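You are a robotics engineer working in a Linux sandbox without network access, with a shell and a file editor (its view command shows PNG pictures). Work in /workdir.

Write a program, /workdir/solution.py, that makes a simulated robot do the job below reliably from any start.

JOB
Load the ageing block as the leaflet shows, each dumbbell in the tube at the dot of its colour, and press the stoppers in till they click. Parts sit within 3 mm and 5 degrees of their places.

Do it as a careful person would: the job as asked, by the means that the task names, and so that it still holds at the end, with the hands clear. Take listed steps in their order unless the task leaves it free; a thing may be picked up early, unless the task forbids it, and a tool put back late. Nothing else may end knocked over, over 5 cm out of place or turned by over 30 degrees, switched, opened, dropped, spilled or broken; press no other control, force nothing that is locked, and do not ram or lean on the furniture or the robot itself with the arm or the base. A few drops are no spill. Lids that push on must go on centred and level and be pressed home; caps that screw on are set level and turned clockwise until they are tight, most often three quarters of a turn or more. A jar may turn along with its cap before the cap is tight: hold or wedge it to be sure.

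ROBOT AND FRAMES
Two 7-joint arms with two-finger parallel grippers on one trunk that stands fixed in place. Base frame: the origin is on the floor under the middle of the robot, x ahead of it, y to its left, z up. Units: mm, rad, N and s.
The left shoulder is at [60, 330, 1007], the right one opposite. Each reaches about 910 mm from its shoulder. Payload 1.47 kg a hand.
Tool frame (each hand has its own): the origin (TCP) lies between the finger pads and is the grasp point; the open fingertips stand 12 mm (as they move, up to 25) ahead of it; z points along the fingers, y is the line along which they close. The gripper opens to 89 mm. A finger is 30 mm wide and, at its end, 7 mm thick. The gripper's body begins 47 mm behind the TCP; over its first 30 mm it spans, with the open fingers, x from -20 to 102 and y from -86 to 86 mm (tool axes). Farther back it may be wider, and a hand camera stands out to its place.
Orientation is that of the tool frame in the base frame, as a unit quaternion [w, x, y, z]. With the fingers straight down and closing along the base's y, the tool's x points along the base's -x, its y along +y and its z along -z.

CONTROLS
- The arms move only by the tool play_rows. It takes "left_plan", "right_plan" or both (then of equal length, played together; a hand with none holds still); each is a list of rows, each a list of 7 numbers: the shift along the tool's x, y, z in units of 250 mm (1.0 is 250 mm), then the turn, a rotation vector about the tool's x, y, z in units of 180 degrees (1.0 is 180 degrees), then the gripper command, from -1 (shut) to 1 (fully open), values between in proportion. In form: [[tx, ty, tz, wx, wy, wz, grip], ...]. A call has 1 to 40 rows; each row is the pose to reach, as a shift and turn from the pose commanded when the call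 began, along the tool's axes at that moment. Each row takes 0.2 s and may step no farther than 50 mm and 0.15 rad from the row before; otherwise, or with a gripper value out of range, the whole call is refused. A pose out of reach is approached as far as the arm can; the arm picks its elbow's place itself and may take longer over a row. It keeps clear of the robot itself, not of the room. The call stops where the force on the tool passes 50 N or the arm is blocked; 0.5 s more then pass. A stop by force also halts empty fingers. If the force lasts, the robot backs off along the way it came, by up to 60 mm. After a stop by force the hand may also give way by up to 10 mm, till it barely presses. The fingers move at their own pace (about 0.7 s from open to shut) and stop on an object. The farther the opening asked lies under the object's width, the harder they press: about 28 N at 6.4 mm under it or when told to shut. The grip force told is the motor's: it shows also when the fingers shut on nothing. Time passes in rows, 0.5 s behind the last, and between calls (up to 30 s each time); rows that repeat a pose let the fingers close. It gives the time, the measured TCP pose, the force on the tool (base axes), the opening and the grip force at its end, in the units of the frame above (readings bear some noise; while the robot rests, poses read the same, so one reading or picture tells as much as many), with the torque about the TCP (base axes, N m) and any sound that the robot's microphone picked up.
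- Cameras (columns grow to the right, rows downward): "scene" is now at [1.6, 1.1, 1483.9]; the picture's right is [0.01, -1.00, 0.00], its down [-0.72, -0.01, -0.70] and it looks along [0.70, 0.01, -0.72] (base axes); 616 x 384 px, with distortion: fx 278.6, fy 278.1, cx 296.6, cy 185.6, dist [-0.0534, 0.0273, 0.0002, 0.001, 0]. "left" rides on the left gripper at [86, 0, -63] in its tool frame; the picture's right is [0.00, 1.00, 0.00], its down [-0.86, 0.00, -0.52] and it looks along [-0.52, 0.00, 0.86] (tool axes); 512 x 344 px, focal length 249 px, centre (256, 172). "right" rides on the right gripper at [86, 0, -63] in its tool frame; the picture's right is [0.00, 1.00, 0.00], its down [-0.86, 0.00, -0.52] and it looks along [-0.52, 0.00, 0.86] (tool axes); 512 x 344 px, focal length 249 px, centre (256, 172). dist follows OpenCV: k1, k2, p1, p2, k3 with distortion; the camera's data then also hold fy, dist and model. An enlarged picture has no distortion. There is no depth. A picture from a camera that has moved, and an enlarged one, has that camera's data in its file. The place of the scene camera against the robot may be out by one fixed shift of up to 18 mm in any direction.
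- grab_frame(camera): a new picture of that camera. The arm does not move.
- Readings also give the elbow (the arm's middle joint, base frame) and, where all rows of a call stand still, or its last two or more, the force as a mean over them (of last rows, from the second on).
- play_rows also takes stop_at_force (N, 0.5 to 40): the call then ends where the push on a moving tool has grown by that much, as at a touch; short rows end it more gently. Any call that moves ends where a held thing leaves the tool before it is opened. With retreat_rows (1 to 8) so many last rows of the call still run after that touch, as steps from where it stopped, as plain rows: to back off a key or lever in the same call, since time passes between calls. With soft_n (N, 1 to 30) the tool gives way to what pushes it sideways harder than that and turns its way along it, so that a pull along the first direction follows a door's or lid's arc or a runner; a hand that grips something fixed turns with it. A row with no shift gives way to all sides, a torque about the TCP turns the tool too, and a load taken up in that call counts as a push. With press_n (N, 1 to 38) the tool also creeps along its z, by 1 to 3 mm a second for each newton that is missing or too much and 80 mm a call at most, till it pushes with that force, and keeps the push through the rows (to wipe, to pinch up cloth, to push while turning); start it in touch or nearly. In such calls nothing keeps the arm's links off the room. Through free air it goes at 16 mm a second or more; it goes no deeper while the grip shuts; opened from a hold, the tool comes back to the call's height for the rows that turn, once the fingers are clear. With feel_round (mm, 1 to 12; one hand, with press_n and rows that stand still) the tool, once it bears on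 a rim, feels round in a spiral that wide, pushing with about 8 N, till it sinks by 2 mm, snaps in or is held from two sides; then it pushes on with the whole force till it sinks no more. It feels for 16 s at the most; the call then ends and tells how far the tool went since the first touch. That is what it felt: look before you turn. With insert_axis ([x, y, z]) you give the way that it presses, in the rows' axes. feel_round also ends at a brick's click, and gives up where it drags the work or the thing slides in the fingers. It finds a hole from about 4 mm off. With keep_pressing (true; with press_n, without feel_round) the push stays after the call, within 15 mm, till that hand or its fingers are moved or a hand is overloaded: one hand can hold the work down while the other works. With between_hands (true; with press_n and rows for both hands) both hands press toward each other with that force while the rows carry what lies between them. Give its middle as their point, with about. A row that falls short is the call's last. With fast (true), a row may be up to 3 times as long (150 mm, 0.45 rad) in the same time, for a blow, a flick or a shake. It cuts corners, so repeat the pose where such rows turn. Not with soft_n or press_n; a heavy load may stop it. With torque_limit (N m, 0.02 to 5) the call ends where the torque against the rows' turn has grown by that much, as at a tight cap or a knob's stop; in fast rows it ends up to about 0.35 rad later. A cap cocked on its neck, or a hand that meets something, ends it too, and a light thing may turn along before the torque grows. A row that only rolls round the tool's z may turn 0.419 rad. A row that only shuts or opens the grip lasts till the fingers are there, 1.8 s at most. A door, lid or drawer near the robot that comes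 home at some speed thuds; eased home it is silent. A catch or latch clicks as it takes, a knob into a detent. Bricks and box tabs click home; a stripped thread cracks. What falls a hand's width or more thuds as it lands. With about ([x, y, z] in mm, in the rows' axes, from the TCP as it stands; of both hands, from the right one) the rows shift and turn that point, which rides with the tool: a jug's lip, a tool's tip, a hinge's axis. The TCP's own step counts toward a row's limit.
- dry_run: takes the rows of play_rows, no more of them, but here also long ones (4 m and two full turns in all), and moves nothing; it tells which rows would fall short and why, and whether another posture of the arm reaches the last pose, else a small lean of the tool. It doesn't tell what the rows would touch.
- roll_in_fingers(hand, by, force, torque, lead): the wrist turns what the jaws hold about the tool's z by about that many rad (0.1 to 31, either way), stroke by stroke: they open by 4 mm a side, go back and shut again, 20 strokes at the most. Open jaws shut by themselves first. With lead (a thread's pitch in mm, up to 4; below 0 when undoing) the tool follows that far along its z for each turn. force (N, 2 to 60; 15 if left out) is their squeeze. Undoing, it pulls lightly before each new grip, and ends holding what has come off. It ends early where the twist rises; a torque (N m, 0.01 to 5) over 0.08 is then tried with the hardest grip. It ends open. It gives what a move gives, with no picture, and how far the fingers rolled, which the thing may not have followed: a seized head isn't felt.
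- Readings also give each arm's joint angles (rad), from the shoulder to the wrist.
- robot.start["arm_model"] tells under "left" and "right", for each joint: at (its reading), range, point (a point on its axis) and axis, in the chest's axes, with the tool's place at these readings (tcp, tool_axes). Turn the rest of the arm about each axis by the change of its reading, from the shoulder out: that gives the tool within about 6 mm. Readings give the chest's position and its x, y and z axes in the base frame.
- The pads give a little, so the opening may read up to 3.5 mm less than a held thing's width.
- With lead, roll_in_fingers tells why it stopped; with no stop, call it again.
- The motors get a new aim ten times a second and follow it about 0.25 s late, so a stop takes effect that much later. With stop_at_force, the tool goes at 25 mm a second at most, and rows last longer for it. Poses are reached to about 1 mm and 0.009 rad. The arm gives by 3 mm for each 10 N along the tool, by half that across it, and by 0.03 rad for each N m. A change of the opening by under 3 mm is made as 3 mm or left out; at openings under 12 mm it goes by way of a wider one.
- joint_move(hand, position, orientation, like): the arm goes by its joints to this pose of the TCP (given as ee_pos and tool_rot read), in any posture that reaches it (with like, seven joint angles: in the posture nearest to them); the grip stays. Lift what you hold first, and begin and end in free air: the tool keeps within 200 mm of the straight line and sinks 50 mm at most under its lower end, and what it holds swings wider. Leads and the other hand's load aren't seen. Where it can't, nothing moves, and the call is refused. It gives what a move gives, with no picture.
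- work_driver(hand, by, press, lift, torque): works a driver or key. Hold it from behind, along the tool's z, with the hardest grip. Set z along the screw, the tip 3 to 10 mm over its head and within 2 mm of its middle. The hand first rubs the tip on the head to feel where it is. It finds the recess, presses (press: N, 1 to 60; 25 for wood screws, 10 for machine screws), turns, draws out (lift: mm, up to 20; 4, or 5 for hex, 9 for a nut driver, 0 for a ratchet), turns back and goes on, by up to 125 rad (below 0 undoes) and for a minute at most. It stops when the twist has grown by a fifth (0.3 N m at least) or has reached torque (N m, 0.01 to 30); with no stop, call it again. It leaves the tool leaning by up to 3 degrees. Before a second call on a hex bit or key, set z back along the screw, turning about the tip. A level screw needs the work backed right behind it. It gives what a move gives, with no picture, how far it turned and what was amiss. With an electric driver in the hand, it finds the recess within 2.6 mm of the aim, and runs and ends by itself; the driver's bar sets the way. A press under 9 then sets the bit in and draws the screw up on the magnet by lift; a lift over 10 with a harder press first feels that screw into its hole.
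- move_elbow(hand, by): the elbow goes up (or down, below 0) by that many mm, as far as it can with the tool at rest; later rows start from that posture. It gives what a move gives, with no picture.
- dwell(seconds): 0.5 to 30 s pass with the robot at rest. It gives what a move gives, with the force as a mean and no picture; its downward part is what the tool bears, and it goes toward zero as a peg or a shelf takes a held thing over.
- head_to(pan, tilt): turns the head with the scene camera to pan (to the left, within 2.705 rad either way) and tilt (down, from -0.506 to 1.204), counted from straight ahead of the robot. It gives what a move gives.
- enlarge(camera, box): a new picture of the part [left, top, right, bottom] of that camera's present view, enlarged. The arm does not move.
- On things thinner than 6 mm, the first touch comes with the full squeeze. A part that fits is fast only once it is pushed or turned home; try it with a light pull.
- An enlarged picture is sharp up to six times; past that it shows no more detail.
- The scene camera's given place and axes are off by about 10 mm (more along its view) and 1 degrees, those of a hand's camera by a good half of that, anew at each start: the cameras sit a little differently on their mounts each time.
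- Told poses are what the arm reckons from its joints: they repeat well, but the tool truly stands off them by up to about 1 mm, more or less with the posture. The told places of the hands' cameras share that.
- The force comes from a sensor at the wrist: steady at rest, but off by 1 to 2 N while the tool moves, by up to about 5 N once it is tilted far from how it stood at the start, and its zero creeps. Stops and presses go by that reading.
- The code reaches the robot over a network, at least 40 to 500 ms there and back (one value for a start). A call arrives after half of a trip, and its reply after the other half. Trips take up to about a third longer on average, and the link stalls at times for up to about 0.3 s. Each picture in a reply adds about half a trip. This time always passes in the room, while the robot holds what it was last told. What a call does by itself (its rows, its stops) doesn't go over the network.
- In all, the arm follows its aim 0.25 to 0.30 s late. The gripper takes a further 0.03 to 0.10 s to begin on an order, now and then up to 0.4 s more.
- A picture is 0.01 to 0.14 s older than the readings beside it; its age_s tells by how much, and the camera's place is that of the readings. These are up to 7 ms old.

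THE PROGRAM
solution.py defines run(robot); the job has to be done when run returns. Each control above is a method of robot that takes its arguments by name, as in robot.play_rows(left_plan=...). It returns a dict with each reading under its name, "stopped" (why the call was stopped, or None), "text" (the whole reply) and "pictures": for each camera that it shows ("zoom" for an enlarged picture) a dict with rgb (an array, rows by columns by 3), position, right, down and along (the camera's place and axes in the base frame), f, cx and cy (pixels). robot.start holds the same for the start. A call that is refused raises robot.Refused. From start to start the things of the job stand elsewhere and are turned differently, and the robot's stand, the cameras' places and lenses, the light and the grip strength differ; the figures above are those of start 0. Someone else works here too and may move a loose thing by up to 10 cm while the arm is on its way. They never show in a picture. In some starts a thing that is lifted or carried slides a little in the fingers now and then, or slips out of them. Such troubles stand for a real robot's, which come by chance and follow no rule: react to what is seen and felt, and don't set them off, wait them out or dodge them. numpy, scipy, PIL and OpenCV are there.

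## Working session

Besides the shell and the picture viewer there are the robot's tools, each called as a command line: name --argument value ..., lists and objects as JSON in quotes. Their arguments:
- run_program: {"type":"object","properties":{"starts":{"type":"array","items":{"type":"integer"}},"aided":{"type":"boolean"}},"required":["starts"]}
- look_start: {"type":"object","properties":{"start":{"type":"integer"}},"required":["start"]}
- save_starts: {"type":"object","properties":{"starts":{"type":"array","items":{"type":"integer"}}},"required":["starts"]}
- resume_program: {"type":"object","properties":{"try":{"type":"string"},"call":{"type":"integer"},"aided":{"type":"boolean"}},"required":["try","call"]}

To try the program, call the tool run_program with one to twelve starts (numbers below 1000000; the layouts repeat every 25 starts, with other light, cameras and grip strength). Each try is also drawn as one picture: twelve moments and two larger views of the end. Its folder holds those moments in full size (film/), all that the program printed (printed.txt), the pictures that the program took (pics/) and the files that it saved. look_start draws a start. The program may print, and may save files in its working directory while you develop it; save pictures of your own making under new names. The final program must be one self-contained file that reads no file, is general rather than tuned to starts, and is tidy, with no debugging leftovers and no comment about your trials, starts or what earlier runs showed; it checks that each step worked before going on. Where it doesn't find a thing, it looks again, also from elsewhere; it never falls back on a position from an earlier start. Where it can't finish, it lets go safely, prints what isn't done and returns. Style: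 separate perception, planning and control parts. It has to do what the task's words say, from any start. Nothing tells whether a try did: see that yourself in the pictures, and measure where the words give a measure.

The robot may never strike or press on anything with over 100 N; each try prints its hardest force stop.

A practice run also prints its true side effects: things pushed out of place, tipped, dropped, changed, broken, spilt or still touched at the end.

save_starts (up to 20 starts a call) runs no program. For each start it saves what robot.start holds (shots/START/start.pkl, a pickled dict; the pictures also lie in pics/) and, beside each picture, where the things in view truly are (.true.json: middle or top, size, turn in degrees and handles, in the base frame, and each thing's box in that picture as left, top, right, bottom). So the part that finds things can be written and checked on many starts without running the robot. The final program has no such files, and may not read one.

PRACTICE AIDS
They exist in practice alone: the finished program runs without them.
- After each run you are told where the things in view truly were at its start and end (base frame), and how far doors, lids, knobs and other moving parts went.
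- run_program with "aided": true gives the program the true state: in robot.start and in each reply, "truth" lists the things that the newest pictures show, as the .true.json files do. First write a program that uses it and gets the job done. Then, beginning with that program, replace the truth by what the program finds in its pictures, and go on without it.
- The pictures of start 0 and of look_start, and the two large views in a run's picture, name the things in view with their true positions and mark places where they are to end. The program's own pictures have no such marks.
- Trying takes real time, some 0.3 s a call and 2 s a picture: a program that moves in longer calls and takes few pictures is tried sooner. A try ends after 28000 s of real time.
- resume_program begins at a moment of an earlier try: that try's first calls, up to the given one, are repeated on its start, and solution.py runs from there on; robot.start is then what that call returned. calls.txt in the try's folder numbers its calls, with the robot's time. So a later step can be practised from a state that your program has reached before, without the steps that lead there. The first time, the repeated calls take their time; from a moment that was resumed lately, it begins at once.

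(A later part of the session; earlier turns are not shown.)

```bash
cd /workdir && cat src/a_head.py src/c_plan.py
```

```text
import copy
import itertools
from contextlib import contextmanager, suppress
from dataclasses import dataclass, field, replace

import cv2
import numpy as np
from scipy import ndimage
from scipy.optimize import least_squares, linear_sum_assignment
from scipy.spatial.transform import Rotation

UP = np.array([0.0, 0.0, 1.0])
FLAT = np.array([1.0, 1.0, 0.0])
SIDES = ("left", "right")


def turn(vector):
    return Rotation.from_rotvec(vector).as_matrix()


def turn_vector(matrix):
    return Rotation.from_matrix(matrix).as_rotvec()


def level(angle):
    """Horizontal unit vector(s) at an angle from the base's x axis."""
    return np.stack([np.cos(angle), np.sin(angle), np.zeros_like(angle)], axis=-1)


def wrapped(angle, period=2 * np.pi):
    return (angle + period / 2) % period - period / 2


def flat_distance(a, b):
    return np.linalg.norm((np.asarray(a) - b)[..., :2], axis=-1)


@dataclass(frozen=True)
class Pose:
    position: np.ndarray
    axes: np.ndarray

    def shifted(self, shift):
        return Pose(self.position + shift, self.axes)

    def point(self, offset):
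        return self.position + self.axes @ offset

    def at_height(self, height):
        return self.shifted((height - self.position[2]) * UP)

    @property
    def heading(self):
        return np.arctan2(self.axes[0, 1], -self.axes[1, 1])

    def turned(self, vector, about):
        return Pose(about + turn(vector) @ (self.position - about), turn(vector) @ self.axes)

    def towards(self, other, share):
        swing = turn_vector(self.axes.T @ other.axes)
        return Pose(self.position + share * (other.position - self.position), self.axes @ turn(share * swing))


def row(xs, y):
    return np.array([[x, y, 0.0] for x in xs])


def in_base(place, points):
    """Points given in a thing's own axes, for that thing at a place (x, y, z, yaw)."""
    return points @ turn(place[3] * UP).T + place[:3]


@dataclass(frozen=True, eq=False)
class Kind:
    """One kind of part. Heights count from the bench; slots and seats lie in the axes of board and block."""
    name: str
    width: float
    length: float
    grip_depths: tuple
    board: str
    slots: np.ndarray
    stock_top: float
    holder_top: float
    seats: np.ndarray
    seated_top: float
    mouth: float


BLOCK_TOP = 50.0
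BOARD_SIZE = np.array([220.0, 160.0])
HOLES = row((-98, -48, 2, 52), 8)
DOTS = row((-98, -48, 2, 52), -26)
COLUMNS = (-81, -27, 27, 81)

TUBE = Kind("tube", 30, 100, (30, 22, 16), "rack", row(COLUMNS, 44), 108, 31, HOLES, 108, BLOCK_TOP)
DUMBBELL = Kind("dumbbell", 12.3, 75, (8,), "rack", row(COLUMNS, -35), 83, 25, HOLES, 86.5, 108)
STOPPER = Kind("stopper", 34, 26, (11, 9), "tray", row(COLUMNS, -32), 34, 8, HOLES, 122.5, 108)
VENT = Kind("vent pipe", 7, 65, (17,), "tray", row((-90, -46, -2, 42), 44), 76, 41, HOLES, 159.5, 122.5)
THERMOMETER = Kind("thermometer", 36, 73, (10, 8), "tray", row((86,), 44), 82, 41, row((103.3,), 8), 82, BLOCK_TOP)
KINDS = (TUBE, DUMBBELL, STOPPER, VENT, THERMOMETER)
DUMBBELL_THICKNESS = 3.0

FULL_OPENING = 88.8
MOUNT = Pose(np.array([86.0, 0.0, -63.5]), np.array([[0, -0.8563, -0.5165], [1, 0, 0], [0, -0.5165, 0.8563]]))
FOCAL, FRAME = 249.0, np.array([512.0, 344.0])


# ------------------------------------------------------------------ planning

SHOULDERS = {"left": np.array([60.0, 330.0, 1007.0]), "right": np.array([60.0, -330.0, 1007.0])}
ARM_SPAN, WRIST_LENGTH, WRIST_OFFSET = 648.8, 247.0, 76.0
PAD_HALF_WIDTH = 15.0
TILTS = np.radians([12, 22, 31, 40, 48, 55, 62, 68, 74, 80])
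HEADINGS = np.radians(np.arange(-130, 131, 5.0))
PLUMB_VIEW = np.radians(31)
SPARE_TO_TAKE, SPARE_TO_LEAVE = 11.0, 4.0
UNFIT = 100.0


def tool_axes(heading, tilt):
    """Fingers lean from straight down towards the heading and close along a level line."""
    along = np.sin(tilt) * level(heading) - np.cos(tilt) * UP
    top = np.cos(tilt) * level(heading) + np.sin(tilt) * UP
    return np.column_stack([top, np.cross(along, top), along])


def finger_length(opening):
    """How far the fingertips stand ahead of the TCP."""
    return 55 * np.sqrt(1 - (opening / 110 - 0.149) ** 2) - 30


def grip_offset(width, depth, tilt):
    """The TCP against an upright part's top, (ahead, up), with the pads' low corner `depth` under that top."""
    tip = finger_length(width)
    corner_ahead = tip * np.sin(tilt) - PAD_HALF_WIDTH * np.cos(tilt)
    corner_below = tip * np.cos(tilt) + PAD_HALF_WIDTH * np.sin(tilt)
    return -max(corner_ahead, -5.0), corner_below - depth


def hand_outline(opening, tilt):
    """Rows (ahead, up, inner, outer) from the TCP that trace the hand, grown by the room it needs."""
    gap, tip = opening / 2, finger_length(opening)
    boxes = [(-15, 15, tip - 9, tip, gap, gap + 7), (-15, 15, tip - 40, tip - 9, gap, gap + 14),
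             (-17, 17, tip - 52, tip - 40, gap - 4, gap + 26), (-17, 17, tip - 64, tip - 52, gap - 8, gap + 40),
             (-17, 17, tip - 90, tip - 64, 0, gap + 53), (-23, 106, -77, -44, 0, 57), (-44, 106, -115, -74, 0, 60),
             (-52, 52, -200, -115, 0, 60), (-75, 75, -300, -200, 0, 75)]
    rows = []
    for x0, x1, z0, z1, inner, outer in boxes:
        share = np.linspace(0, 1, 13)
        x = np.r_[np.full(13, x0), x0 + share * (x1 - x0), np.full(13, x1)]
        z = np.r_[z0 + share * (z1 - z0), np.full(13, z1), z0 + share * (z1 - z0)]
        rows.append(np.column_stack([x * np.cos(tilt) + z * np.sin(tilt), x * np.sin(tilt) - z * np.cos(tilt),
                                     np.full(39, inner), np.full(39, outer)]))
    return np.vstack(rows)


def reach_margin(side, positions, headings, tilt):
    """How much farther the arm could stretch with the TCP at these places."""
    along = np.sin(tilt) * level(headings) - np.cos(tilt) * UP
    wrist = positions - WRIST_LENGTH * along - SHOULDERS[side]
    axial = (wrist * along).sum(-1)
    radial = np.sqrt(np.maximum((wrist ** 2).sum(-1) - axial ** 2, 0))
    return ARM_SPAN - np.hypot(radial - WRIST_OFFSET, axial)


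@dataclass
class Obstacles:
    """Upright columns (x, y, top, radius) on the bench, and the leaflet that leans back behind the block."""
    columns: np.ndarray
    bench: float
    leaflet: np.ndarray

    def clearance(self, positions, headings, tilt, opening):
        ahead, up, inner, outer = hand_outline(opening, tilt).T
        forward, sideways = level(headings), level(headings + np.pi / 2)
        height = positions[:, 2:] + up
        room = height.min(1) - self.bench - 14
        for column in self.columns:
            offset = column[:3] - positions
            along = (offset * forward).sum(1)[:, None] - ahead
            across = abs((offset * sideways).sum(1))[:, None]
            beside = np.hypot(along, np.maximum(np.maximum(inner - across, across - outer), 0)) - column[3]
            room = np.minimum(room, np.maximum(beside, height - column[2]).min(1))
        x = positions[:, :1] + forward[:, :1] * ahead + abs(sideways[:, :1]) * outer
        y = positions[:, 1:2] + forward[:, 1:2] * ahead
        before = self.leaflet[0] + 0.6 * (height - self.bench) - x
        return np.minimum(room, np.maximum(before, abs(y - self.leaflet[1]) - outer - 270).min(1))


@dataclass
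class Layout:
    """Where block, rack and tray stand, which parts are still in stock and which are loaded."""
    places: dict = field(default_factory=dict)
    stock: dict = field(default_factory=lambda: {(kind, slot): point + kind.stock_top * UP
                                                 for kind in KINDS for slot, point in enumerate(kind.slots)})
    loaded: set = field(default_factory=set)

    @property
    def bench(self):
        return self.places["block"][2]

    def stock_top(self, kind, slot):
        return in_base(self.places[kind.board], self.stock[kind, slot])

    def note_stock(self, kind, slot, top):
        place = self.places[kind.board]
        self.stock[kind, slot] = (top - place[:3]) @ turn(place[3] * UP)

    def seat_top(self, kind, seat):
        return in_base(self.places["block"], kind.seats[seat] + kind.seated_top * UP)

    def obstacles(self, without=()):
        tops = [(self.stock_top(*part), part[0].width) for part in self.stock if part[0].board in self.places]
        tops += [(self.seat_top(*part), part[0].width) for part in self.loaded]
        columns = [[*top, width / 2] for top, width in tops if all(flat_distance(top, spot) > 5 for spot in without)]
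        for name, place in self.places.items():
            y, top, radius = {"block": (0, BLOCK_TOP, 42), "rack": (44, 31, 24), "tray": (44, 41, 20)}[name]
            columns += [[*point, radius] for point in in_base(place, row(range(-90, 91, 30), y) + top * UP)]
        return Obstacles(np.array(columns), self.bench, self.leaflet_foot())

    def leaflet_foot(self):
        """The nearest that the leaflet can stand: just behind whatever lies before it."""
        outlines = np.vstack([in_base(place, FIXTURES[name].points) for name, place in self.places.items()])
        middle = self.places["block"][1]
        return np.array([outlines[abs(outlines[:, 1] - middle) < 200, 0].max() + 8, middle])


@dataclass(frozen=True)
class Grasp:
    """A way to hold a part: `headings` are those at its slot and at its goal, `height` is its top's on the way."""
    side: str
    width: float
    depth: float
    tilt: float
    height: float = 0.0
    headings: tuple = ()
    cost: float = 0.0

    @property
    def style(self):
        return self.side, self.width, self.tilt

    def positions(self, tops, headings):
        ahead, up = grip_offset(self.width, self.depth, self.tilt)
        return tops + ahead * level(headings) + up * UP

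    def pose(self, top, stage):
        return Pose(self.positions(top, self.headings[stage]), tool_axes(self.headings[stage], self.tilt))

    def raised(self, top, stage):
        return self.pose(np.r_[top[:2], self.height], stage)


def heading_costs(grasp, top, spare, headings, heights, obstacles):
    """Costs of holding a part at a place, by carrying height and heading: UNFIT and more where the hand can't."""
    positions = grasp.positions(top, headings)
    low = reach_margin(grasp.side, positions, headings, grasp.tilt)
    high = reach_margin(grasp.side, positions + (heights - top[2])[:, None, None] * UP, headings, grasp.tilt)
    reach = np.minimum(low, high + 5)
    room = np.full(len(headings), -9.0)
    room[low > 0] = obstacles.clearance(positions[low > 0], headings[low > 0], grasp.tilt, grasp.width + spare)
    outward = top - SHOULDERS[grasp.side]
    askew = abs(wrapped(headings - np.arctan2(outward[1], outward[0])))
    cost = np.maximum(45 - reach, 0) ** 2 / 100 + np.maximum(5 - room, 0) ** 2 + askew ** 2
    return cost + UNFIT * ((reach < 5) | (room < 1) | (askew > np.radians(115)))


def way_is_clear(grasp, kind, source, goal, obstacles):
    """Whether the hand and the part, even if it has slid down in the fingers, pass over everything."""
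    tops = np.linspace(np.r_[source[:2], grasp.height], np.r_[goal[:2], grasp.height], 40)
    headings = np.linspace(*grasp.headings, 40)
    in_the_way = obstacles.columns[obstacles.columns[:, 2] > grasp.height - kind.length - grasp.depth - 8]
    return (all(flat_distance(tops, column[:3]).min() > column[3] + kind.width / 2 + 12 for column in in_the_way)
            and obstacles.clearance(grasp.positions(tops, headings), headings, grasp.tilt, grasp.width).min() > 10)


def plan_grasps(layout, kind, slot, goal):
    """Ways to take a part from its slot and bring its top to the goal, best first."""
    source = layout.stock_top(kind, slot)
    obstacles = layout.obstacles(without=(source, goal))
    lowest = layout.bench + kind.mouth
    floors = np.linspace(max(obstacles.columns[:, 2].max(), lowest), lowest, 3)
    holds = [(kind.width, HEADINGS, HEADINGS, 0)]
    if kind is DUMBBELL:
        yaws = np.array([[layout.places[name][3]] for name in (kind.board, "block")]) + [0, np.pi]
        holds = [(kind.width, *wrapped(yaws + np.pi / 2), 0), (DUMBBELL_THICKNESS, *wrapped(yaws), 5)]
    grasps = []
    for side, tilt, (rank, depth), (width, first, second, handicap) in itertools.product(
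            SIDES, TILTS, enumerate(kind.grip_depths), holds):
        grasp, heights = Grasp(side, width, depth, tilt), floors + 12 + depth + kind.length
        costs = (heading_costs(grasp, source, SPARE_TO_TAKE, first, heights, obstacles)[:, :, None]
                 + heading_costs(grasp, goal, SPARE_TO_LEAVE, second, heights, obstacles)[:, None]
                 + 0.3 * (first[:, None] - second) ** 2)
        for height, table in zip(heights, costs):
            if table.min() < UNFIT:
                i, j = np.unravel_index(table.argmin(), table.shape)
                cost = table.min() + handicap + 2 * rank + 8 * (tilt - PLUMB_VIEW) ** 2 + (heights[0] - height) / 20
                grasps.append(replace(grasp, height=height, headings=(first[i], second[j]), cost=cost))
    return [grasp for grasp in sorted(set(grasps), key=lambda grasp: grasp.cost)[:20]
            if way_is_clear(grasp, kind, source, goal, obstacles)]


def plan_order(layout):
    """The leaflet's order; the thermometer comes earlier only where the loaded tubes would shut the hand out."""
    others = KINDS[:-1]
    for count in range(len(others), -1, -1):
        loaded = set(itertools.product(others[:count], range(len(HOLES))))
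        then = replace(layout, loaded=loaded, stock={part: top for part, top in layout.stock.items() if part not in loaded})
        if plan_grasps(then, THERMOMETER, 0, layout.seat_top(THERMOMETER, 0)):
            return others[:count] + (THERMOMETER,) + others[count:]
    return KINDS


def plan_view(side, target, distance, obstacles, swing=0.0, plumb=False):
    """A pose that aims the hand's camera at the target from above, or holds it plumb over the target; its cost."""
    outward = target - SHOULDERS[side]
    wished = np.arctan2(outward[1], outward[0]) + swing
    best = (None, np.inf)
    for tilt in TILTS[TILTS < np.radians(60 if plumb else 75)]:
        axes = np.array([tool_axes(heading, tilt) for heading in HEADINGS])
        positions = target - axes @ MOUNT.position + distance * (UP if plumb else -axes @ MOUNT.axes[:, 2])
        cost = (wrapped(HEADINGS - wished) ** 2 + 3 * (tilt - PLUMB_VIEW) ** 2
                + np.maximum(35 - reach_margin(side, positions, HEADINGS, tilt), 0) / 10
                + np.maximum(15 - obstacles.clearance(positions, HEADINGS, tilt, FULL_OPENING), 0))
        if cost.min() < best[1]:
            best = Pose(positions[cost.argmin()], axes[cost.argmin()]), cost.min()
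    return best


def plan_calibration(side, target, obstacles):
    """Views of the target that differ in heading, roll, tilt and place."""
    first, left, right = (plan_view(side, target, 240, obstacles, swing)[0] for swing in (0, -0.8, 0.8))
    forward, sideways = level(first.heading), first.axes[:, 1]
    return [first, first.shifted(60 * sideways), first.turned(0.4 * forward, target), left,
            first.turned(0.2 * sideways, target), right, first.turned(-0.4 * forward, target),
            first.shifted(-60 * sideways), first.shifted(40 * UP - 50 * forward)]


def plan_counter_shift(loads, drifts, load):
    """The shift that cancels the hand's drift at a load, from its drifts at the loads so far."""
    return -load * np.dot(loads, drifts) / (np.dot(loads, loads) + 4)


def swing_between(first, second):
    """A pose halfway between two that turns through the robot's front, never round its back."""
    middle = (first.heading + second.heading) / 2
    ends = [pose.turned((middle - pose.heading) * UP, pose.position) for pose in (first, second)]
    return ends[0].towards(ends[1], 0.5)


def backed_off(pose, height):
    """The pose drawn back along the fingers till it is at least that high."""
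    return pose.shifted(pose.axes[:, 2] * max(height - pose.position[2], 0) / pose.axes[2, 2])
```

```bash
cd /workdir && cat src/b_see.py
```

```text
# ---------------------------------------------------------------- perception

def level_grid(centre, half, step):
    ticks = np.arange(-half, half + 1) * step
    return centre + np.stack(np.broadcast_arrays(ticks[:, None], ticks[None], 0.0), -1)


class View:
    """A picture, with the told place of its camera put right by a shift and a turn in the camera's axes."""

    def __init__(self, picture, correction=np.zeros(6)):
        self.rgb = np.asarray(picture["rgb"], np.float32)
        self.tones = np.log(self.rgb + 20)
        self.focal, self.centre = picture["f"], np.array([picture["cx"], picture["cy"]]) - 0.5
        axes = Rotation.from_matrix(np.column_stack([picture["right"], picture["down"], picture["along"]]))
        self.told = Pose(np.array(picture["position"], float), axes.as_matrix())
        self.correct(correction)

    def correct(self, correction):
        self.position = self.told.position + self.told.axes @ correction[:3]
        self.axes = self.told.axes @ turn(correction[3:])

    def by_colour(self):
        """The same view with differences of mere brightness toned down."""
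        view = copy.copy(self)
        view.tones = self.tones - 0.7 * self.tones.mean(-1, keepdims=True)
        return view

    def project(self, points):
        seen = (points - self.position) @ self.axes
        return seen[..., :2] / np.maximum(seen[..., 2:], 1) * self.focal + self.centre

    def shows(self, pixels, margin=2):
        return ((pixels > margin) & (pixels < np.array(self.rgb.shape[1::-1]) - 1 - margin)).all(-1)

    def sample(self, image, pixels):
        return cv2.remap(image, pixels.astype(np.float32), None, cv2.INTER_LINEAR, borderMode=cv2.BORDER_REPLICATE)

    def colour(self, points):
        return np.median(self.sample(self.rgb, self.project(points)[None])[0], axis=0)

    def edge_map(self, centre, half, step):
        """Edge directions (as doubled angles) on a level square round the centre, fading where edges are weak."""
        pixels = self.project(level_grid(centre, half, step))
        coarseness = step * self.focal / max(self.position[2] - centre[2], 50)
        plan = self.sample(cv2.GaussianBlur(self.tones, (0, 0), max(0.6 * coarseness, 0.6)), pixels)
        slope = cv2.Scharr(plan, -1, 0, 1, scale=1 / 32) + 1j * cv2.Scharr(plan, -1, 1, 0, scale=1 / 32)
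        power = (abs(slope) ** 2).mean(-1)
        around = cv2.GaussianBlur(power, (0, 0), 1.5)
        doubled = (slope ** 2).mean(-1) / (0.5 * (power + around) + FAINT_EDGE ** 2) * self.shows(pixels)
        return np.dstack([doubled.real, doubled.imag]).astype(np.float32)

    def edges(self, shape, reach):
        """For each point of a shape the nearest clear edge across it: its pixel, its normal and if there is one."""
        pixels = self.project(shape.points)
        tangent = self.project(shape.points + 0.5 * np.cross(UP, shape.normals)) - pixels
        tangent /= np.linalg.norm(tangent, axis=1, keepdims=True) + 1e-9
        normal = tangent @ [[0, -1], [1, 0]]
        normal *= np.sign((normal * (self.project(shape.points + 0.5 * shape.normals) - pixels)).sum(1))[:, None]
        ticks = np.arange(-int(reach) - 4, int(reach) + 4.1, 0.5)
        lines = pixels[:, None] + normal[:, None] * ticks[:, None]
        profile = np.mean([self.sample(self.rgb, lines + tangent[:, None] * k) for k in (-1.5, 0, 1.5)], 0)
        slope = ndimage.gaussian_filter1d(profile, 2, axis=1, order=1, mode="nearest") * 2
        rise = np.where(shape.bright[:, None], -slope.mean(2), np.sqrt((slope ** 2).mean(2)))
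        peaks = (rise >= np.roll(rise, 1, 1)) & (rise > np.roll(rise, -1, 1)) & (abs(ticks) <= reach) & (rise > 1)
        best = np.argmax(peaks * rise * np.exp(-(ticks / reach) ** 2), 1).clip(1, len(ticks) - 2)
        before, at, after = (rise[np.arange(len(best)), best + k] for k in (-1, 0, 1))
        offset = ticks[best] + 0.25 * (before - after) / np.minimum(before - 2 * at + after, -1e-6)
        return pixels + normal * offset[:, None], normal, peaks.any(1) & self.shows(pixels, reach + 2)


@dataclass(frozen=True)
class Shape:
    """Level outlines as points with outward normals; `bright` marks those that are brighter inside."""
    points: np.ndarray
    normals: np.ndarray
    bright: np.ndarray

    def __add__(self, other):
        return Shape(*map(np.concatenate, zip(vars(self).values(), vars(other).values())))

    def at(self, place, growth=0.0):
        """The shape at a place (x, y, z, yaw), its outlines moved outward by the growth."""
        points = self.points + self.normals * np.reshape(growth, (-1, 1))
        return Shape(in_base(place, points), self.normals @ turn(place[3] * UP).T, self.bright)


def rings(radius, centres=np.zeros(3), count=36, bright=False):
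    normals = level(np.arange(count) * 2 * np.pi / count)
    points = (np.reshape(centres, (-1, 1, 3)) + radius * normals).reshape(-1, 3)
    return Shape(points, np.resize(normals, points.shape), np.full(len(points), bright))


def boxes(length, width, centres=np.zeros(3), spacing=5.0, bright=False):
    points, normals = [], []
    for side, (out, along) in enumerate([(length, width), (width, length)] * 2):
        normal, count = level(side * np.pi / 2), max(int(along / spacing), 1)
        ticks = (np.arange(count) - (count - 1) / 2) * along / (count + 1)
        points += list(normal * out / 2 + np.cross(UP, normal) * ticks[:, None])
        normals += [normal] * count
    points = (np.reshape(centres, (-1, 1, 3)) + points).reshape(-1, 3)
    return Shape(points, np.resize(normals, points.shape), np.full(len(points), bright))


def search(view, shape, centre, span, step, yaws=(0.0,), taken=()):
    """The place within a span of the centre, and off the taken ones, where the shape meets most edges; its score."""
    size = int(np.linalg.norm(shape.points[:, :2], axis=1).max() / step) + 2
    moves = int(span / step) + 1
    layers = {height: view.edge_map(centre + height * UP, size + moves, step) for height in set(shape.points[:, 2])}
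    grid = level_grid(centre, moves, step)
    barred = np.any([flat_distance(grid, centre) > span] + [flat_distance(grid, other) < 15 for other in taken], 0)
    best = (-np.inf, None)
    for yaw in yaws:
        turned, score = shape.at(np.array([0, 0, 0, yaw])), -2.0 * barred
        cells = np.round(turned.points[:, :2] / step).astype(int) + size
        doubled = level(2 * np.arctan2(turned.normals[:, 1], turned.normals[:, 0]))[:, :2]
        for height, edge_map in layers.items():
            pattern, own = np.zeros((2 * size + 1, 2 * size + 1, 2), np.float32), shape.points[:, 2] == height
            np.add.at(pattern, tuple(cells[own].T), doubled[own])
            score = score + cv2.matchTemplate(edge_map, pattern, cv2.TM_CCORR) / len(cells)
        if score.max() > best[0]:
            best = score.max(), np.r_[grid.reshape(-1, 3)[score.argmax()], yaw]
    return best[1], best[0]


def edge_misses(view, shape, edges):
    pixels, normals, found = edges
    return ((view.project(shape.points) - pixels) * normals).sum(1)[found]


def refine(view, shape, place, free=(0, 1, 3)):
    """Fits the free ones of x, y, z and yaw to the edges near the shape; the place and the share that fits."""
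    freedom = np.eye(4)[list(free)] * [1, 1, 1, 0.01]
    change = np.zeros(len(free) + 1)
    for reach in (5, 3, 2):
        edges = view.edges(shape.at(place + change[1:] @ freedom, change[0]), reach)

        def misses(trial):
            return np.r_[edge_misses(view, shape.at(place + trial[1:] @ freedom, trial[0]), edges),
                         trial[0] * 2, trial[1:] * 0.02]

        fit = least_squares(misses, change, loss="cauchy", f_scale=reach / 4)
        change = fit.x
    return place + change[1:] @ freedom, (abs(fit.fun[:-len(change)]) < 1).sum() / len(shape.points)


def calibrate(views, places):
    """From several views of the block: the correction of the camera's mount, the block's place and the misfit."""
    edges = [view.edges(BLOCK_FACE.at(place), 2.5) for view, place in zip(views, places)]
    start = np.r_[np.zeros(6), places[0], 0, 0, np.zeros(6 * len(views))]
    spread = np.r_[6, 6, 10, [0.012] * 3, 50, 50, 30, 1, 1, 1, np.tile([0.25] * 3 + [0.0007] * 3, len(views))]

    def misses(state):
        face, parts = BLOCK_FACE.at(state[6:10], np.where(BLOCK_FACE.bright, *state[10:12])), []
        for view, found, wobble in zip(views, edges, state[12:].reshape(-1, 6)):
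            view.correct(state[:6] + wobble)
            parts.append(edge_misses(view, face, found))
        return np.concatenate(parts + [(state - start) / spread * 0.6])

    fit = least_squares(misses, start, loss="soft_l1", x_scale=spread)
    fit = least_squares(misses, fit.x, loss="cauchy", f_scale=0.7, x_scale=spread)
    return fit.x[:6], fit.x[6:10], np.median(abs(fit.fun[:-len(start)]))


def match_colours(first, second):
    """For each colour of the first set the index of its like in the second."""
    hues = []
    for colours in (first, second):
        tones = np.log(np.array(colours) + 10)
        tones -= tones.mean(1, keepdims=True)
        tones -= tones.mean(0)
        hues.append(tones / np.linalg.norm(tones, axis=1, keepdims=True))
    return linear_sum_assignment(hues[0] @ hues[1].T, maximize=True)[1].tolist()


def see_fixture(view, name, spot):
    """The place of the block, the rack or the tray anywhere near a spot, or None."""
    rough, score = search(view, FIXTURES[name], spot, 170, 3, ALL_ROUND)
    place, share = refine(view, FIXTURES[name], rough)
    rivals = [search(view, shape, place[:3], 6, 3, [place[3]])[1] for other, shape in FIXTURES.items() if other != name]
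    log('  see', name, place, '%.2f %.2f' % (score, share), np.array(rivals))
    return place if score > max(0.5, *rivals) and share > 0.55 else None


def follow_fixture(view, name, known):
    """Where a fixture is seen, at its known place or near it; None if the hand hides too much of it."""
    rough, score = search(view, FIXTURES[name], known[:3], 6, 2, known[3] + np.radians([-2, 0, 2]))
    other, rival = search(view, FIXTURES[name], known[:3], 120, 2, known[3] + np.radians(np.arange(-30, 31, 2)))
    place, share = refine(view, FIXTURES[name], other if rival > score + 0.07 else rough)
    log('  track', name, place - known, '%.2f/%.2f %.2f' % (score, rival, share))
    return place if max(score, rival) > 0.42 and share > 0.3 else None


def see_part(view, kind, top, span, yaw=0.0, taken=()):
    """The top of an upright part near where it is expected, or None."""
    view = view.by_colour() if kind is DUMBBELL else view
    rough, score = search(view, TOPS[kind], top, span, 0.4 if span < 30 else 0.8, [yaw], taken)
    place, share = refine(view, TOPS[kind], rough, free=(0, 1))
    log('  locate', kind.name, place[:3] - top, '%.2f %.2f' % (score, share))
    return place[:3] if score > (0.42 if kind is TUBE else 0.62) and share > 0.3 else None


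def see_dumbbell(view, middle):
    """Looking down a tube: how far the dumbbell's top and its foot are off the middle, or None.

    An upright one shows just its top. A leaning one shows a face as well, which ends dark on the tube's floor.
    """
    grid = level_grid(np.zeros(3), 46, 0.25)
    inside = flat_distance(grid, 0) < 11.3
    tones = cv2.GaussianBlur(view.sample(view.tones, view.project(middle + grid)), (0, 0), 2)
    hues = (tones - tones.mean(-1, keepdims=True))[inside]
    hues -= np.median(hues, 0)
    strength = np.linalg.norm(hues, axis=1)
    own = hues[strength > np.percentile(strength, 93)].mean(0)
    patch = grid[inside][hues @ own > 0.55 * own @ own]
    offset, leans = patch.mean(0), len(patch) * 0.25 ** 2 > 1.65 * DUMBBELL.width * DUMBBELL_THICKNESS
    rough = offset * (LEANING_TOP / np.linalg.norm(offset) if leans else 1)
    place, score = search(view, TOPS[DUMBBELL], middle + rough, 1.5, 0.3, ALL_ROUND[:72])
    log('  dumbbell', own, offset, len(patch) / 16, '%.2f' % score, place[:3] - middle)
    if score + 2 * np.linalg.norm(own) < 1:
        return None
    if not leans:
        return offset, offset
    top, lean = place[:3] - middle, level(place[3] + np.pi / 2)
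    lean *= np.sign(lean @ offset)
    floor = view.sample(view.tones, view.project(middle - DUMBBELL.length * UP + grid)).mean(-1)
    shade = cv2.GaussianBlur(floor, (0, 0), 1)[inside]
    heel = np.percentile(grid[inside][shade < (np.median(shade) + shade.min()) / 2] @ lean, 2)
    return top, top - lean * max(top @ lean - heel - DUMBBELL_THICKNESS / 2, 4)


def see_foot(view, foot, heading):
    """The lower end of a dumbbell that hangs by its edges, or None. A finger may hide the edge nearer the camera."""
    yaw = heading + ((view.position - foot) @ level(heading) < 0) * np.pi
    ahead, aside, _ = (view.position - foot) @ turn(yaw * UP)
    mirror = [1, -np.copysign(1, aside), 1]
    shape = replace(DUMBBELL_FOOT, points=DUMBBELL_FOOT.points * mirror, normals=DUMBBELL_FOOT.normals * mirror)
    rough, score = search(view, shape, foot, 5.5, 0.25, [yaw])
    place, share = refine(view, shape, rough, free=(0, 1))
    log('  foot', place[:3] - foot, '%.0f %.2f %.2f' % (ahead, score, share))
    return place[:3] if ahead > 25 and score > 0.8 and share > 0.7 else None


FAINT_EDGE = 0.012
LEANING_TOP = 9.2
ALL_ROUND = np.radians(np.arange(0, 360, 2.5))
BLOCK_FACE = boxes(250, 80, BLOCK_TOP * UP, bright=True) + rings(9, DOTS + BLOCK_TOP * UP, 24)
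BOARD = boxes(*BOARD_SIZE, 8 * UP) + boxes(90.5, 13, [-60, -72, 8])
FIXTURES = {"block": BLOCK_FACE + rings(16.3, HOLES + BLOCK_TOP * UP, 16),
            "rack": BOARD + boxes(210, 44, [0, 44, 30.5]) + boxes(21.5, 14, DUMBBELL.slots + 24.5 * UP, 3),
            "tray": BOARD + boxes(210, 28, [0, 44, 41]) + rings(17, STOPPER.slots + 34 * UP, 12)}
DUMBBELL_FOOT = Shape(np.array([[1.5, y, 0] for y in range(-4, 6)] + [[1.5, 6.2, z] for z in range(2, 10)]),
                      np.repeat(np.eye(3)[:2], [10, 8], axis=0), np.full(18, False))
TOPS = {TUBE: rings(15, count=48) + rings(13, count=48) + rings(15.2, [-8 * UP, -16 * UP], 48),
        DUMBBELL: boxes(12.4, 3.1, spacing=0.6),
        STOPPER: rings(17, -UP, 48) + rings(5.65) + rings(4, -1.65 * UP),
        VENT: rings(3.5, count=24) + rings(1.8, count=24) + rings(7.5, -22 * UP, 24),
        THERMOMETER: rings(16.5, count=60, bright=True)}
```

```bash
cd /workdir && cat src/d_ctrl.py && cat dev/hook.py
```

```text
# ------------------------------------------------------------------- control

OUTWARD = {"left": 1, "right": -1}
PARKED = {side: Pose(np.array([430.0, 380 * sign, 1170]), tool_axes(0.0, PLUMB_VIEW)) for side, sign in OUTWARD.items()}
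READY = {side: Pose(np.array([620.0, 450 * sign, 1090]), tool_axes(0.2 * sign, 0.7)) for side, sign in OUTWARD.items()}
EASY_POSTURE = [-0.2, 0.0, 0.0, 2.2, 0.0, 0.4, 0.0]
CLEAR_HEIGHT = 1060.0
WORK_SPOT = np.array([640.0, 0.0, 830.0])
MOST_ROWS = 40
ATTEMPTS = 4
TOLERANCE = 3.0
PRESS_OPENING = 14.0
SIDE_GIVE = 0.5


class Setback(Exception):
    """A step didn't work out; it may be tried again."""


class Arm:
    """One arm with its gripper and camera: moves in base coordinates and keeps the latest readings."""

    def __init__(self, robot, side):
        self.robot, self.side = robot, side
        self.note(robot.start)
        self.grip = self.opening
        self.correction = np.zeros(6)
        self.rests_at = None

    def note(self, reply):
        w, x, y, z = reply[f"{self.side}_tool_rot"]
        self.pose = Pose(np.array(reply[f"{self.side}_ee_pos"], float), Rotation.from_quat([x, y, z, w]).as_matrix())
        self.force = np.array(reply.get(f"{self.side}_mean force", reply[f"{self.side}_contact_force"]), float)
        self.opening = reply[f"{self.side}_opening"]
        self.text = reply.get("text", "")
        self.stopped = reply.get("stopped")

    def rows(self, path):
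        command = float(np.clip(2 * self.grip / FULL_OPENING - 1, -1, 1))
        return {f"{self.side}_plan": [[*(self.pose.axes.T @ (pose.position - self.pose.position) / 250).tolist(),
                                       *(turn_vector(self.pose.axes.T @ pose.axes) / np.pi).tolist(), command]
                                      for pose in path]}

    def play(self, path, **options):
        self.rests_at = None
        self.note(self.robot.play_rows(**self.rows(path), **options))
        return not self.stopped and "out of reach" not in self.text

    def can_follow(self, *poses):
        count = MOST_ROWS // len(poses)
        path = [first.towards(second, (k + 1) / count)
                for first, second in zip((self.pose, *poses), poses) for k in range(count)]
        return "fall short" not in self.robot.dry_run(**self.rows(path))["text"]

    def move(self, goal, step=35.0, **options):
        """Goes to a pose on a straight line; False if the arm was stopped or fell short."""
        while True:
            angle = np.linalg.norm(turn_vector(self.pose.axes.T @ goal.axes))
            count = int(max(np.linalg.norm(goal.position - self.pose.position) / step, angle / 0.13)) + 1
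            path = [self.pose.towards(goal, (k + 1) / count) for k in range(min(count, MOST_ROWS))]
            arrived = self.play(path, **options)
            if count <= MOST_ROWS or not arrived:
                return arrived

    def go(self, *poses, **options):
        for pose in poses:
            if not self.move(pose, **options):
                raise Setback(self.stopped or "the arm fell short")

    def settle(self, pose):
        """Goes to a pose and takes up what the arm then stands off it."""
        for _ in range(4):
            if (np.linalg.norm(pose.position - self.pose.position) < 0.35
                    and np.linalg.norm(turn_vector(self.pose.axes.T @ pose.axes)) < 0.004):
                break
            self.go(pose)

    def feel_down(self, goal, force, step=0.8):
        """Sinks slowly until it is at the goal or meets something; tells how far above the goal it ends."""
        self.move(goal, step=step, stop_at_force=force)
        return self.pose.position[2] - goal.position[2]

    def sink(self, goal):
        """Feels its way down, going on from wherever it gave way to as long as that gains ground."""
        short = self.feel_down(goal, 3)
        for _ in range(5):
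            if short < 2:
                break
            before, short = short, self.feel_down(self.pose.at_height(goal.position[2]), 5)
            log('   sink %.1f > %.1f' % (before, short), self.pose.position - goal.position)
            if before - short < 1.5:
                break
        return short

    def creep(self, *shifts):
        """Makes small shifts slowly and evenly, then rests so that the force is a mean."""
        path = [self.pose]
        for shift in shifts:
            count, begin = min(int(np.linalg.norm(shift) / 0.8) + 1, 30), path[-1]
            path += [begin.shifted(shift * (k + 1) / count) for k in range(count)]
        self.play(path[1:] + path[-1:] * 3)

        self.grip = opening
        self.play([self.pose])

    def rest_force(self):
        self.play([self.pose] * 3)
        return self.force

    def swing_to(self, pose, **options):
        """Travels over the bench."""
        if abs(pose.heading - self.pose.heading) > np.pi / 2:
            self.go(swing_between(self.pose, pose), **options)
        self.go(pose, **options)

    def travel(self, pose):
        """Goes to a pose over the top of everything; False if it didn't get there."""
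        if self.pose.position[2] < CLEAR_HEIGHT - 2:
            self.move(backed_off(self.pose, CLEAR_HEIGHT))
        self.grip = FULL_OPENING
        with suppress(Setback):
            self.swing_to(backed_off(pose, CLEAR_HEIGHT))
            return pose.position[2] >= CLEAR_HEIGHT or self.move(pose)
        return False

    def unwind(self, pose):
        """Goes to a pose in free air by the joints, into the posture from which the bench is easiest to reach."""
        x, y, z, w = Rotation.from_matrix(pose.axes).as_quat().tolist()
        with suppress(self.robot.Refused):
            self.note(self.robot.joint_move(hand=self.side, position=pose.position.tolist(), orientation=[w, x, y, z],
                                            like=EASY_POSTURE))

    def park(self):
        """Draws back out of the other arm's way."""
        pose = PARKED[self.side]
        if self.rests_at is not pose and not self.travel(pose):
            self.unwind(pose)
        self.rests_at = pose

    def get_ready(self):
        pose = READY[self.side]
        if self.rests_at is not pose:
            self.travel(pose)
            self.unwind(pose)
        self.rests_at = pose

    def look(self):
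        return View(self.robot.grab_frame(camera=self.side)["pictures"][self.side], self.correction)

    def look_closely(self, point, size):
        """An enlarged picture of about that many mm round a point."""
        seen = (point - self.pose.position - self.pose.axes @ MOUNT.position) @ self.pose.axes @ MOUNT.axes
        half = np.clip(size / 2 / seen[2] * FOCAL, 29, FRAME[1] / 2 - 1) * FRAME / FRAME[1]
        middle = np.clip(seen[:2] / seen[2] * FOCAL + FRAME / 2, half, FRAME - half)
        reply = self.robot.enlarge(camera=self.side, box=np.r_[middle - half, middle + half].tolist())
        return View(reply["pictures"]["zoom"], self.correction)

# ---- dev instrumentation (truth only used for logging)
import pickle,time,traceback,zlib
np.set_printoptions(precision=2,suppress=True,linewidth=220)
_logf=open('log.txt','w');RES=[];G={'truth':[],'clock':0,'job':None,'snaps':[]}
def log(*a): _logf.write('%6.1f '%G['clock']+' '.join(map(str,a))+'\n');_logf.flush()
NAMES={TUBE:'ageing tube',DUMBBELL:'small dumbbell',STOPPER:'stopper',VENT:'vent pipe',THERMOMETER:'dial thermometer'}
def near(kind,X):
    t=[t for t in G['truth'] if t['name']==NAMES[kind]]
    return min(t,key=lambda t:np.linalg.norm(np.array(t['centre'])-X)) if t else None
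_note=Arm.note
def note(s,reply):
    _note(s,reply);G['truth']=reply.get('truth') or G['truth'];G['clock']=reply['clock'];s.q=reply[s.side+'_joint angles']
    h=[l for l in s.text.split('\n') if 'heard' in l]
    if h and 'snap' not in h[0]: log('   HEARD',h);RES.append('heard')
    if s.stopped and 'as was asked' not in s.stopped: log('   STOPPED',s.stopped,s.pose.position,s.q)
    if 'out of reach' in s.text: log('   SHORT',s.pose.position,s.q)
Arm.note=note
class Spy:
    def __init__(s,r): s._r=r
    def __getattr__(s,n):
        f=getattr(s._r,n)
        if n not in('grab_frame','enlarge'): return f
        def g(**k):
            reply=f(**k);a=G['job'].arms[k['camera']];G['truth']=reply.get('truth') or G['truth']
            for p in reply['pictures'].values():
                q=dict(p);q['rgb']=cv2.imencode('.png',p['rgb'])[1]
                G['snaps'].append(dict(clock=G['clock'],pic=q,side=a.side,corr=a.correction,truth=G['truth'],pose=(a.pose.position,a.pose.axes),w=a.opening,places={k:v.copy() for k,v in G['job'].layout.places.items()},tag=G.get('tag','')))
            return reply
        return g
def held(h,tag):
    arm,g,kind=h.arm,h.grasp,h.kind
    a,u=grip_offset(g.width,g.depth,g.tilt);c=arm.pose.position-a*level(arm.pose.heading)-(u+kind.length/2)*UP;t=near(kind,c)
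    if t:
        d=np.array(t['centre'])-c
        if np.linalg.norm(d)<45:
            log('  held',tag,d,t['tilt'],'w',arm.opening)
            if 4.5<np.linalg.norm(d) or t['tilt']>3: RES.append('slid(%s%.0f/%d)'%(kind.name[:4],d[2],t['tilt']))
def wrap(cls,name,before=None,after=None):
    f=getattr(cls,name)
    def g(s,*a,**k):
        old=G.get('tag','');G['tag']=old+'/'+name+''.join(':'+x.name[:4] for x in a if isinstance(x,Kind) and name=='load')
        try:
            if before: before(s,*a)
            r=f(s,*a,**k)
            if after: after(s,r,*a)
            return r
        finally: G['tag']=old
    setattr(cls,name,g)
def state(kind,seat):
    L=G['job'].layout;c=L.seat_top(kind,seat)-kind.length/2*UP;t=near(kind,c)
    if t and np.linalg.norm(t['centre']-c)<24: return np.array(t['centre'])-c,t['tilt'],round(wrapped(t['yaw']-np.degrees(L.places['block'][3]),180))
def placed(s,r,kind,seat):
    st=state(kind,seat);log('  placed',kind.name,seat,st)
    if kind in (STOPPER,VENT):
        d=state(DUMBBELL,seat)
        if d and d[1]>3: RES.append('LEANS%d'%seat)
def looked(s,r,seat):
    st=state(DUMBBELL,seat);log('  looked',seat,r,'TRUE',st)
    if 'stand_up' in G['tag']: RES.append(('?' if r is None else 'L' if (r[1]-r[0]).any() else 'U')+('%d'%st[1] if st else ''))
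def dbg(h,tag):
    t=near(DUMBBELL,h.arm.pose.position)
    if t: log('    ',tag,t['centre'],t['tilt'],t['yaw'])
Handling.dbg=dbg
_log=log
def log(*a):
    _log(*a)
    if a[0]=='  stepped back': RES.append('back')
    if str(a[0]).startswith('  insert') and np.any(a[1]): RES.append('ring')
    if str(a[0]).startswith('!!'): RES.append('SB(%s)'%' '.join(map(str,a[1:]))[:40])
wrap(Handling,'insert',before=lambda s,*a:held(s,'insert'));wrap(Job,'load',after=placed);wrap(Surveyor,'look_into_tube',after=looked)
wrap(Job,'stand_up');wrap(Handling,'approach',after=lambda s,r,*a:r or RES.append('dry'));wrap(Handling,'foot_offset');wrap(Handling,'pick');wrap(Handling,'put_back')
for n in ('follow','locate','find','calibrate','find_part'): wrap(Surveyor,n)
_run=run;_init=Job.__init__
def init(s,r): _init(s,r);G['job']=s
Job.__init__=init
def closing(robot):
    job=G['job'];L=job.layout;b=L.places['block'];mid=in_base(b,np.array([-23,8,70.]));G['tag']='closing';opts=[]
    for y in (150,300,450,600):
        for side,sg in zip(SIDES,(1,-1)):
            p=np.array([400.,sg*y,1080.]);h=np.arctan2(*(mid-p)[1::-1]);opts.append((abs(abs(wrapped(h-b[3],np.pi))-0.75),side,Pose(p,tool_axes(h,np.radians(76)))))
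    for c,side,pose in sorted(opts,key=lambda o:o[0]):
        arm=job.surveyor.use(side)
        arm.get_ready()
        if arm.can_follow(pose):
            arm.move(pose);arm.rest_force();arm.look()
            for k in range(4): arm.look_closely(L.seat_top(DUMBBELL,k)-10*UP,70)
            arm.park();break
    G['truth']=robot.grab_frame(camera='scene').get('truth') or []
    RES.append('END%s'%[(lambda st:st and (st[1],round(float(np.hypot(*st[0][:2])))))(state(DUMBBELL,k)) for k in range(4)])
def run(robot):
    try:
        _run(Spy(robot));closing(robot)
    except Exception as e: log(traceback.format_exc());print('EXC',repr(e)[:80])
    pickle.dump(G['snaps'],open('snaps.pkl','wb'))
    print(*RES,'t=%.0f'%G['clock'])
@contextmanager
def logged():
    try: yield
    except Setback as why: log('!! SETBACK stand',why)
```

```bash
cd /workdir && sed -n 1,260p src/e_job.py
```

```text
class Surveyor:
    """Looks with the hands' cameras and keeps the layout up to date."""

    def __init__(self, arms, layout):
        self.arms, self.layout = arms, layout

    def use(self, side):
        """One arm works at a time."""
        for arm in self.arms.values():
            if arm.side != side:
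                arm.park()
        if self.arms[side].rests_at is PARKED[side]:
            self.arms[side].get_ready()
        return self.arms[side]

    def look_down(self, target, distance, swing=0.0, plumb=False):
        """Brings the camera that gets there best over a target."""
        views = {side: plan_view(side, target, distance, self.layout.obstacles(), swing, plumb) for side in SIDES}
        side = min(SIDES, key=lambda side: views[side][1] + flat_distance(target, SHOULDERS[side]) / 1000)
        arm, pose = self.use(side), views[side][0]
        if not arm.travel(pose):
            arm.get_ready()
            arm.travel(pose)
        arm.rest_force()
        return arm

    def survey(self):
        for arm in self.arms.values():
            arm.unwind(PARKED[arm.side])
            arm.park()
        self.find_block()
        bench = np.mean([self.calibrate(side) for side in SIDES])
        block = self.layout.places["block"]
        block[2] = bench
        for name, usual in (("tray", -1), ("rack", 1)):
            self.find(name, [np.array([WORK_SPOT[0], block[1] + usual * y, bench]) for y in (280, 170, 420, -280)])

    def find_block(self):
        """A first, rough place of the block, and with it the height of the bench."""
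        for side, y in (("left", 110), ("right", -110), ("left", 300), ("right", -300)):
            arm = self.use(side)
            arm.move(Pose(np.array([WORK_SPOT[0] - 50, y, 1200]), tool_axes(-0.3 * np.sign(y), PLUMB_VIEW)))
            view = arm.look()
            place, score = max((search(view, FIXTURES["block"], WORK_SPOT + [0, y, z], 260, 3, ALL_ROUND)
                                for z in (-20, 0, 20)), key=lambda found: found[1])
            log('block', place, score)
            if score > 0.65:
                self.layout.places["block"] = place
                return
        raise Setback("the block wasn't found")

    def calibrate(self, side):
        """Finds how a hand's camera sits on its mount, from views of the block; gives the height of the bench."""
        for _ in range(ATTEMPTS):
            arm, block, views, places = self.use(side), self.layout.places["block"], [], []
            for pose in plan_calibration(side, block[:3] + BLOCK_TOP * UP, self.layout.obstacles()):
                arm.move(pose)
                arm.rest_force()
                view = arm.look()
                rough = search(view, FIXTURES["block"], block[:3], 35, 2, block[3] + np.radians(np.arange(-6, 7, 2)))[0]
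                place, share = refine(view, BLOCK_FACE, rough, free=(0, 1, 2, 3))
                if share > 0.6:
                    views.append(view)
                    places.append(place)
            arm.park()
            if len(views) >= 6:
                correction, block, misfit = calibrate(views, places)
                log('cal', side, len(views), correction[:3], correction[3:] * 1e3, block, '%.2f' % misfit)
                if misfit < 0.25:
                    arm.correction, self.layout.places["block"] = correction, block
                    return block[2]
            self.find_block()
        raise Setback("the cameras couldn't be set right")

    def find(self, name, spots):
        """Seeks a fixture from over each spot in turn and measures it from straight above; gives that view."""
        for spot in spots:
            for _ in range(3):
                view = self.look_down(spot + BLOCK_TOP * UP, 280).look()
                place = see_fixture(view, name, spot)
                if place is None:
                    break
                if flat_distance(place[:3], spot) < 40:
                    self.layout.places[name] = place
                    return view
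                spot = place[:3]
        raise Setback(f"the {name} wasn't found")

    def find_again(self, name):
        known = self.layout.places[name][:3]
        return self.find(name, [known + shift for shift in ([0, 0, 0], [0, 100, 0], [0, -100, 0], [-70, 0, 0])])

    def pair_colours(self):
        """For each hole the slot of the dumbbell that has its dot's colour."""
        view = self.find_again("rack")
        tabs = [view.colour(in_base(self.layout.places["rack"], row(np.linspace(-4, 4, 9), 0) + top))
                for (kind, _), top in self.layout.stock.items() if kind is DUMBBELL]
        view = self.find_again("block")
        dots = [view.colour(in_base(self.layout.places["block"], rings(4, dot + BLOCK_TOP * UP).points)) for dot in DOTS]
        log('colours', match_colours(dots, tabs), *np.round(dots), *np.round(tabs))
        return match_colours(dots, tabs)

    def follow(self, arm, name):
        """Measures a fixture from where the hand is, so that the hand's own errors drop out; False if it is hidden."""
        known = self.layout.places[name]
        place = follow_fixture(arm.look(), name, known)
        if place is None:
            return False
        self.layout.places[name] = place
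        if np.linalg.norm((place - known) * [1, 1, 0, 100]) > 10:
            raise Setback(f"the {name} has moved")
        return True

    def locate(self, arm, kind, top, yaw=0.0):
        return see_part(arm.look_closely(top, kind.width + 40), kind, top, 6, yaw)

    def look_into_tube(self, seat):
        """How far the dumbbell's top and its foot are off its seat, or None."""
        for swing in (0.0, 0.6):
            arm = self.look_down(self.layout.seat_top(DUMBBELL, seat), 190, swing, plumb=True)
            self.follow(arm, "block")
            middle = self.layout.seat_top(DUMBBELL, seat)
            seen = see_dumbbell(arm.look_closely(middle, 45), middle)
            if seen:
                return seen
        return None

    def off_centre(self, kind, name, spot):
        """From straight above: how far a part's top is off a spot on a fixture, or None if it isn't there."""
        arm = self.look_down(in_base(self.layout.places[name], spot), 170, plumb=True)
        self.follow(arm, name)
        top = in_base(self.layout.places[name], spot)
        seen = self.locate(arm, kind, top)
        return None if seen is None else seen - top

    def off_seat(self, kind, seat):
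        return self.off_centre(kind, "block", kind.seats[seat] + kind.seated_top * UP)

    def is_seated(self, kind, seat):
        return (self.look_into_tube(seat) if kind is DUMBBELL else self.off_seat(kind, seat)) is not None

    def mouth_offset(self, kind, seat):
        """Tubes have play in the block, so the mouth that takes a stopper or a pipe is off the seat's middle."""
        offset = self.off_seat({STOPPER: TUBE, VENT: STOPPER}[kind], seat) if kind in (STOPPER, VENT) else None
        log('  mouth', offset)
        return np.zeros(3) if offset is None else offset

    def slant(self, kind):
        """Where a part's lower end is against its top. The thermometer leans in its slot, and stays so when held."""
        offset = self.off_centre(kind, kind.board, kind.slots[0] + kind.stock_top * UP) if kind is THERMOMETER else None
        log('  slant', offset)
        return np.zeros(3) if offset is None else -1.6 * offset / max(np.linalg.norm(offset) / 2, 1)

    def find_part(self, kind, slot):
        """Seeks a part in its slot and then all round it, on its board and on the bench."""
        self.find_again(kind.board)
        board, known = self.layout.places[kind.board], self.layout.stock_top(kind, slot)
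        others = [self.layout.stock_top(*part) for part in self.layout.stock if part[0] is kind and part[1] != slot]
        others += [self.layout.seat_top(*part) for part in self.layout.loaded if part[0] is kind]
        for shift in ([0, 0, 0], [0, 80, 0], [0, -80, 0], [-70, 0, 0], [60, 0, 0]):
            arm = self.look_down(known + shift, 230)
            top = self.locate(arm, kind, known, board[3])
            if top is None:
                view = arm.look()
                top = see_part(view, kind, known, 130, board[3], others)
                if top is not None:
                    on_board = (abs((top - board[:3]) @ turn(board[3] * UP))[:2] < BOARD_SIZE / 2).all()
                    height = self.layout.bench + (kind.stock_top if on_board else kind.length)
                    sight = (top - view.position) * (height - view.position[2]) / (top - view.position)[2]
                    top = self.locate(arm, kind, view.position + sight, board[3])
            if top is not None:
                self.layout.note_stock(kind, slot, top)
                return True
        return False


class Handling:
    """What one hand does with one part."""

    def __init__(self, surveyor, grasp, kind, slot):
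        self.surveyor, self.layout, self.arm = surveyor, surveyor.layout, surveyor.use(grasp.side)
        self.grasp, self.kind, self.slot = grasp, kind, slot

    def holds(self):
        width = self.grasp.width
        return self.arm.grip < width and max(width - 3, 1.5) < self.arm.opening < width + 1.5

    def check_hold(self):
        if not self.holds():
            raise Setback("it isn't in the fingers")

    @property
    def source(self):
        return self.layout.stock_top(self.kind, self.slot)

    def visit_board(self):
        self.arm.swing_to(backed_off(self.grasp.raised(self.source, 0), CLEAR_HEIGHT))
        self.surveyor.follow(self.arm, self.kind.board)

    def approach(self, goal):
        """Goes over the part; False if the arm couldn't take it from there to the goal."""
        arm, grasp = self.arm, self.grasp
        arm.get_ready()
        start, end = grasp.raised(self.source, 0), grasp.raised(goal, 1)
        entry = backed_off(start, CLEAR_HEIGHT)
        route = [grasp.pose(self.source, 0), start, swing_between(start, end), end, grasp.pose(goal, 1), end]
        if not arm.can_follow(swing_between(arm.pose, entry), entry, start, *route):
            log('  dry run failed')
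            return False
        self.visit_board()
        arm.grip = grasp.width + SPARE_TO_TAKE
        arm.go(grasp.raised(self.source, 0), grasp.pose(self.source + (grasp.depth + 22) * UP, 0))
        return arm.can_follow(*route)

    def pick(self):
        arm, grasp, kind = self.arm, self.grasp, self.kind
        top = self.surveyor.locate(arm, kind, self.source, self.layout.places[kind.board][3])
        if top is None:
            raise Setback("it isn't where it was")
        self.layout.note_stock(kind, self.slot, top)
        arm.settle(grasp.pose(top + (grasp.depth + 4) * UP, 0))
        if arm.feel_down(grasp.pose(top, 0), 5, step=2.5) > 2.5:
            raise Setback("the fingers met something")
        arm.settle(grasp.pose(top, 0))
        arm.set_grip(grasp.width - 4 if kind is STOPPER else max(grasp.width - 7, 0))
        self.check_hold()
        arm.go(grasp.pose(np.r_[top[:2], self.layout.bench + kind.holder_top + kind.length + grasp.depth], 0), step=4)
        arm.go(grasp.raised(top, 0), step=20)
        self.check_hold()

    def foot_offset(self, slant):
        """Where the held part's lower end is against where it would be if the part hung straight."""
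        arm, grasp = self.arm, self.grasp
        if self.kind is DUMBBELL and grasp.width == DUMBBELL.width:
            foot = arm.pose.position - grasp.positions(DUMBBELL.length * UP, arm.pose.heading)
            seen = see_foot(arm.look_closely(foot, 30), foot, arm.pose.heading)
            if seen is not None:
                return seen - foot
        return turn((grasp.headings[1] - grasp.headings[0]) * UP) @ slant

    def bring(self, top, stage, mouth):
        """Carries the part over a place and sinks till its lower end is a little above the mouth there."""
        self.arm.swing_to(self.grasp.raised(top, stage), step=30)
        if not self.arm.move(self.over(top, stage, mouth), step=8, stop_at_force=6):
            raise Setback("something is in the way")
        self.check_hold()

    def over(self, top, stage, mouth):
        return self.grasp.pose(np.r_[top[:2], self.layout.bench + mouth + self.kind.length + self.grasp.depth], stage)

    def sight_block(self, top, mouth):
        """Measures the block from over the goal or, where the hand hides it there, from a little farther back."""
        grasp, heading = self.grasp, self.grasp.headings[1]
        if self.surveyor.follow(self.arm, "block"):
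            return
        obstacles = self.layout.obstacles(without=(self.source, top))
        for behind in top - np.outer((60, 120), level(heading)):
            if (way_is_clear(replace(grasp, headings=(heading, heading)), self.kind, top, behind, obstacles)
```

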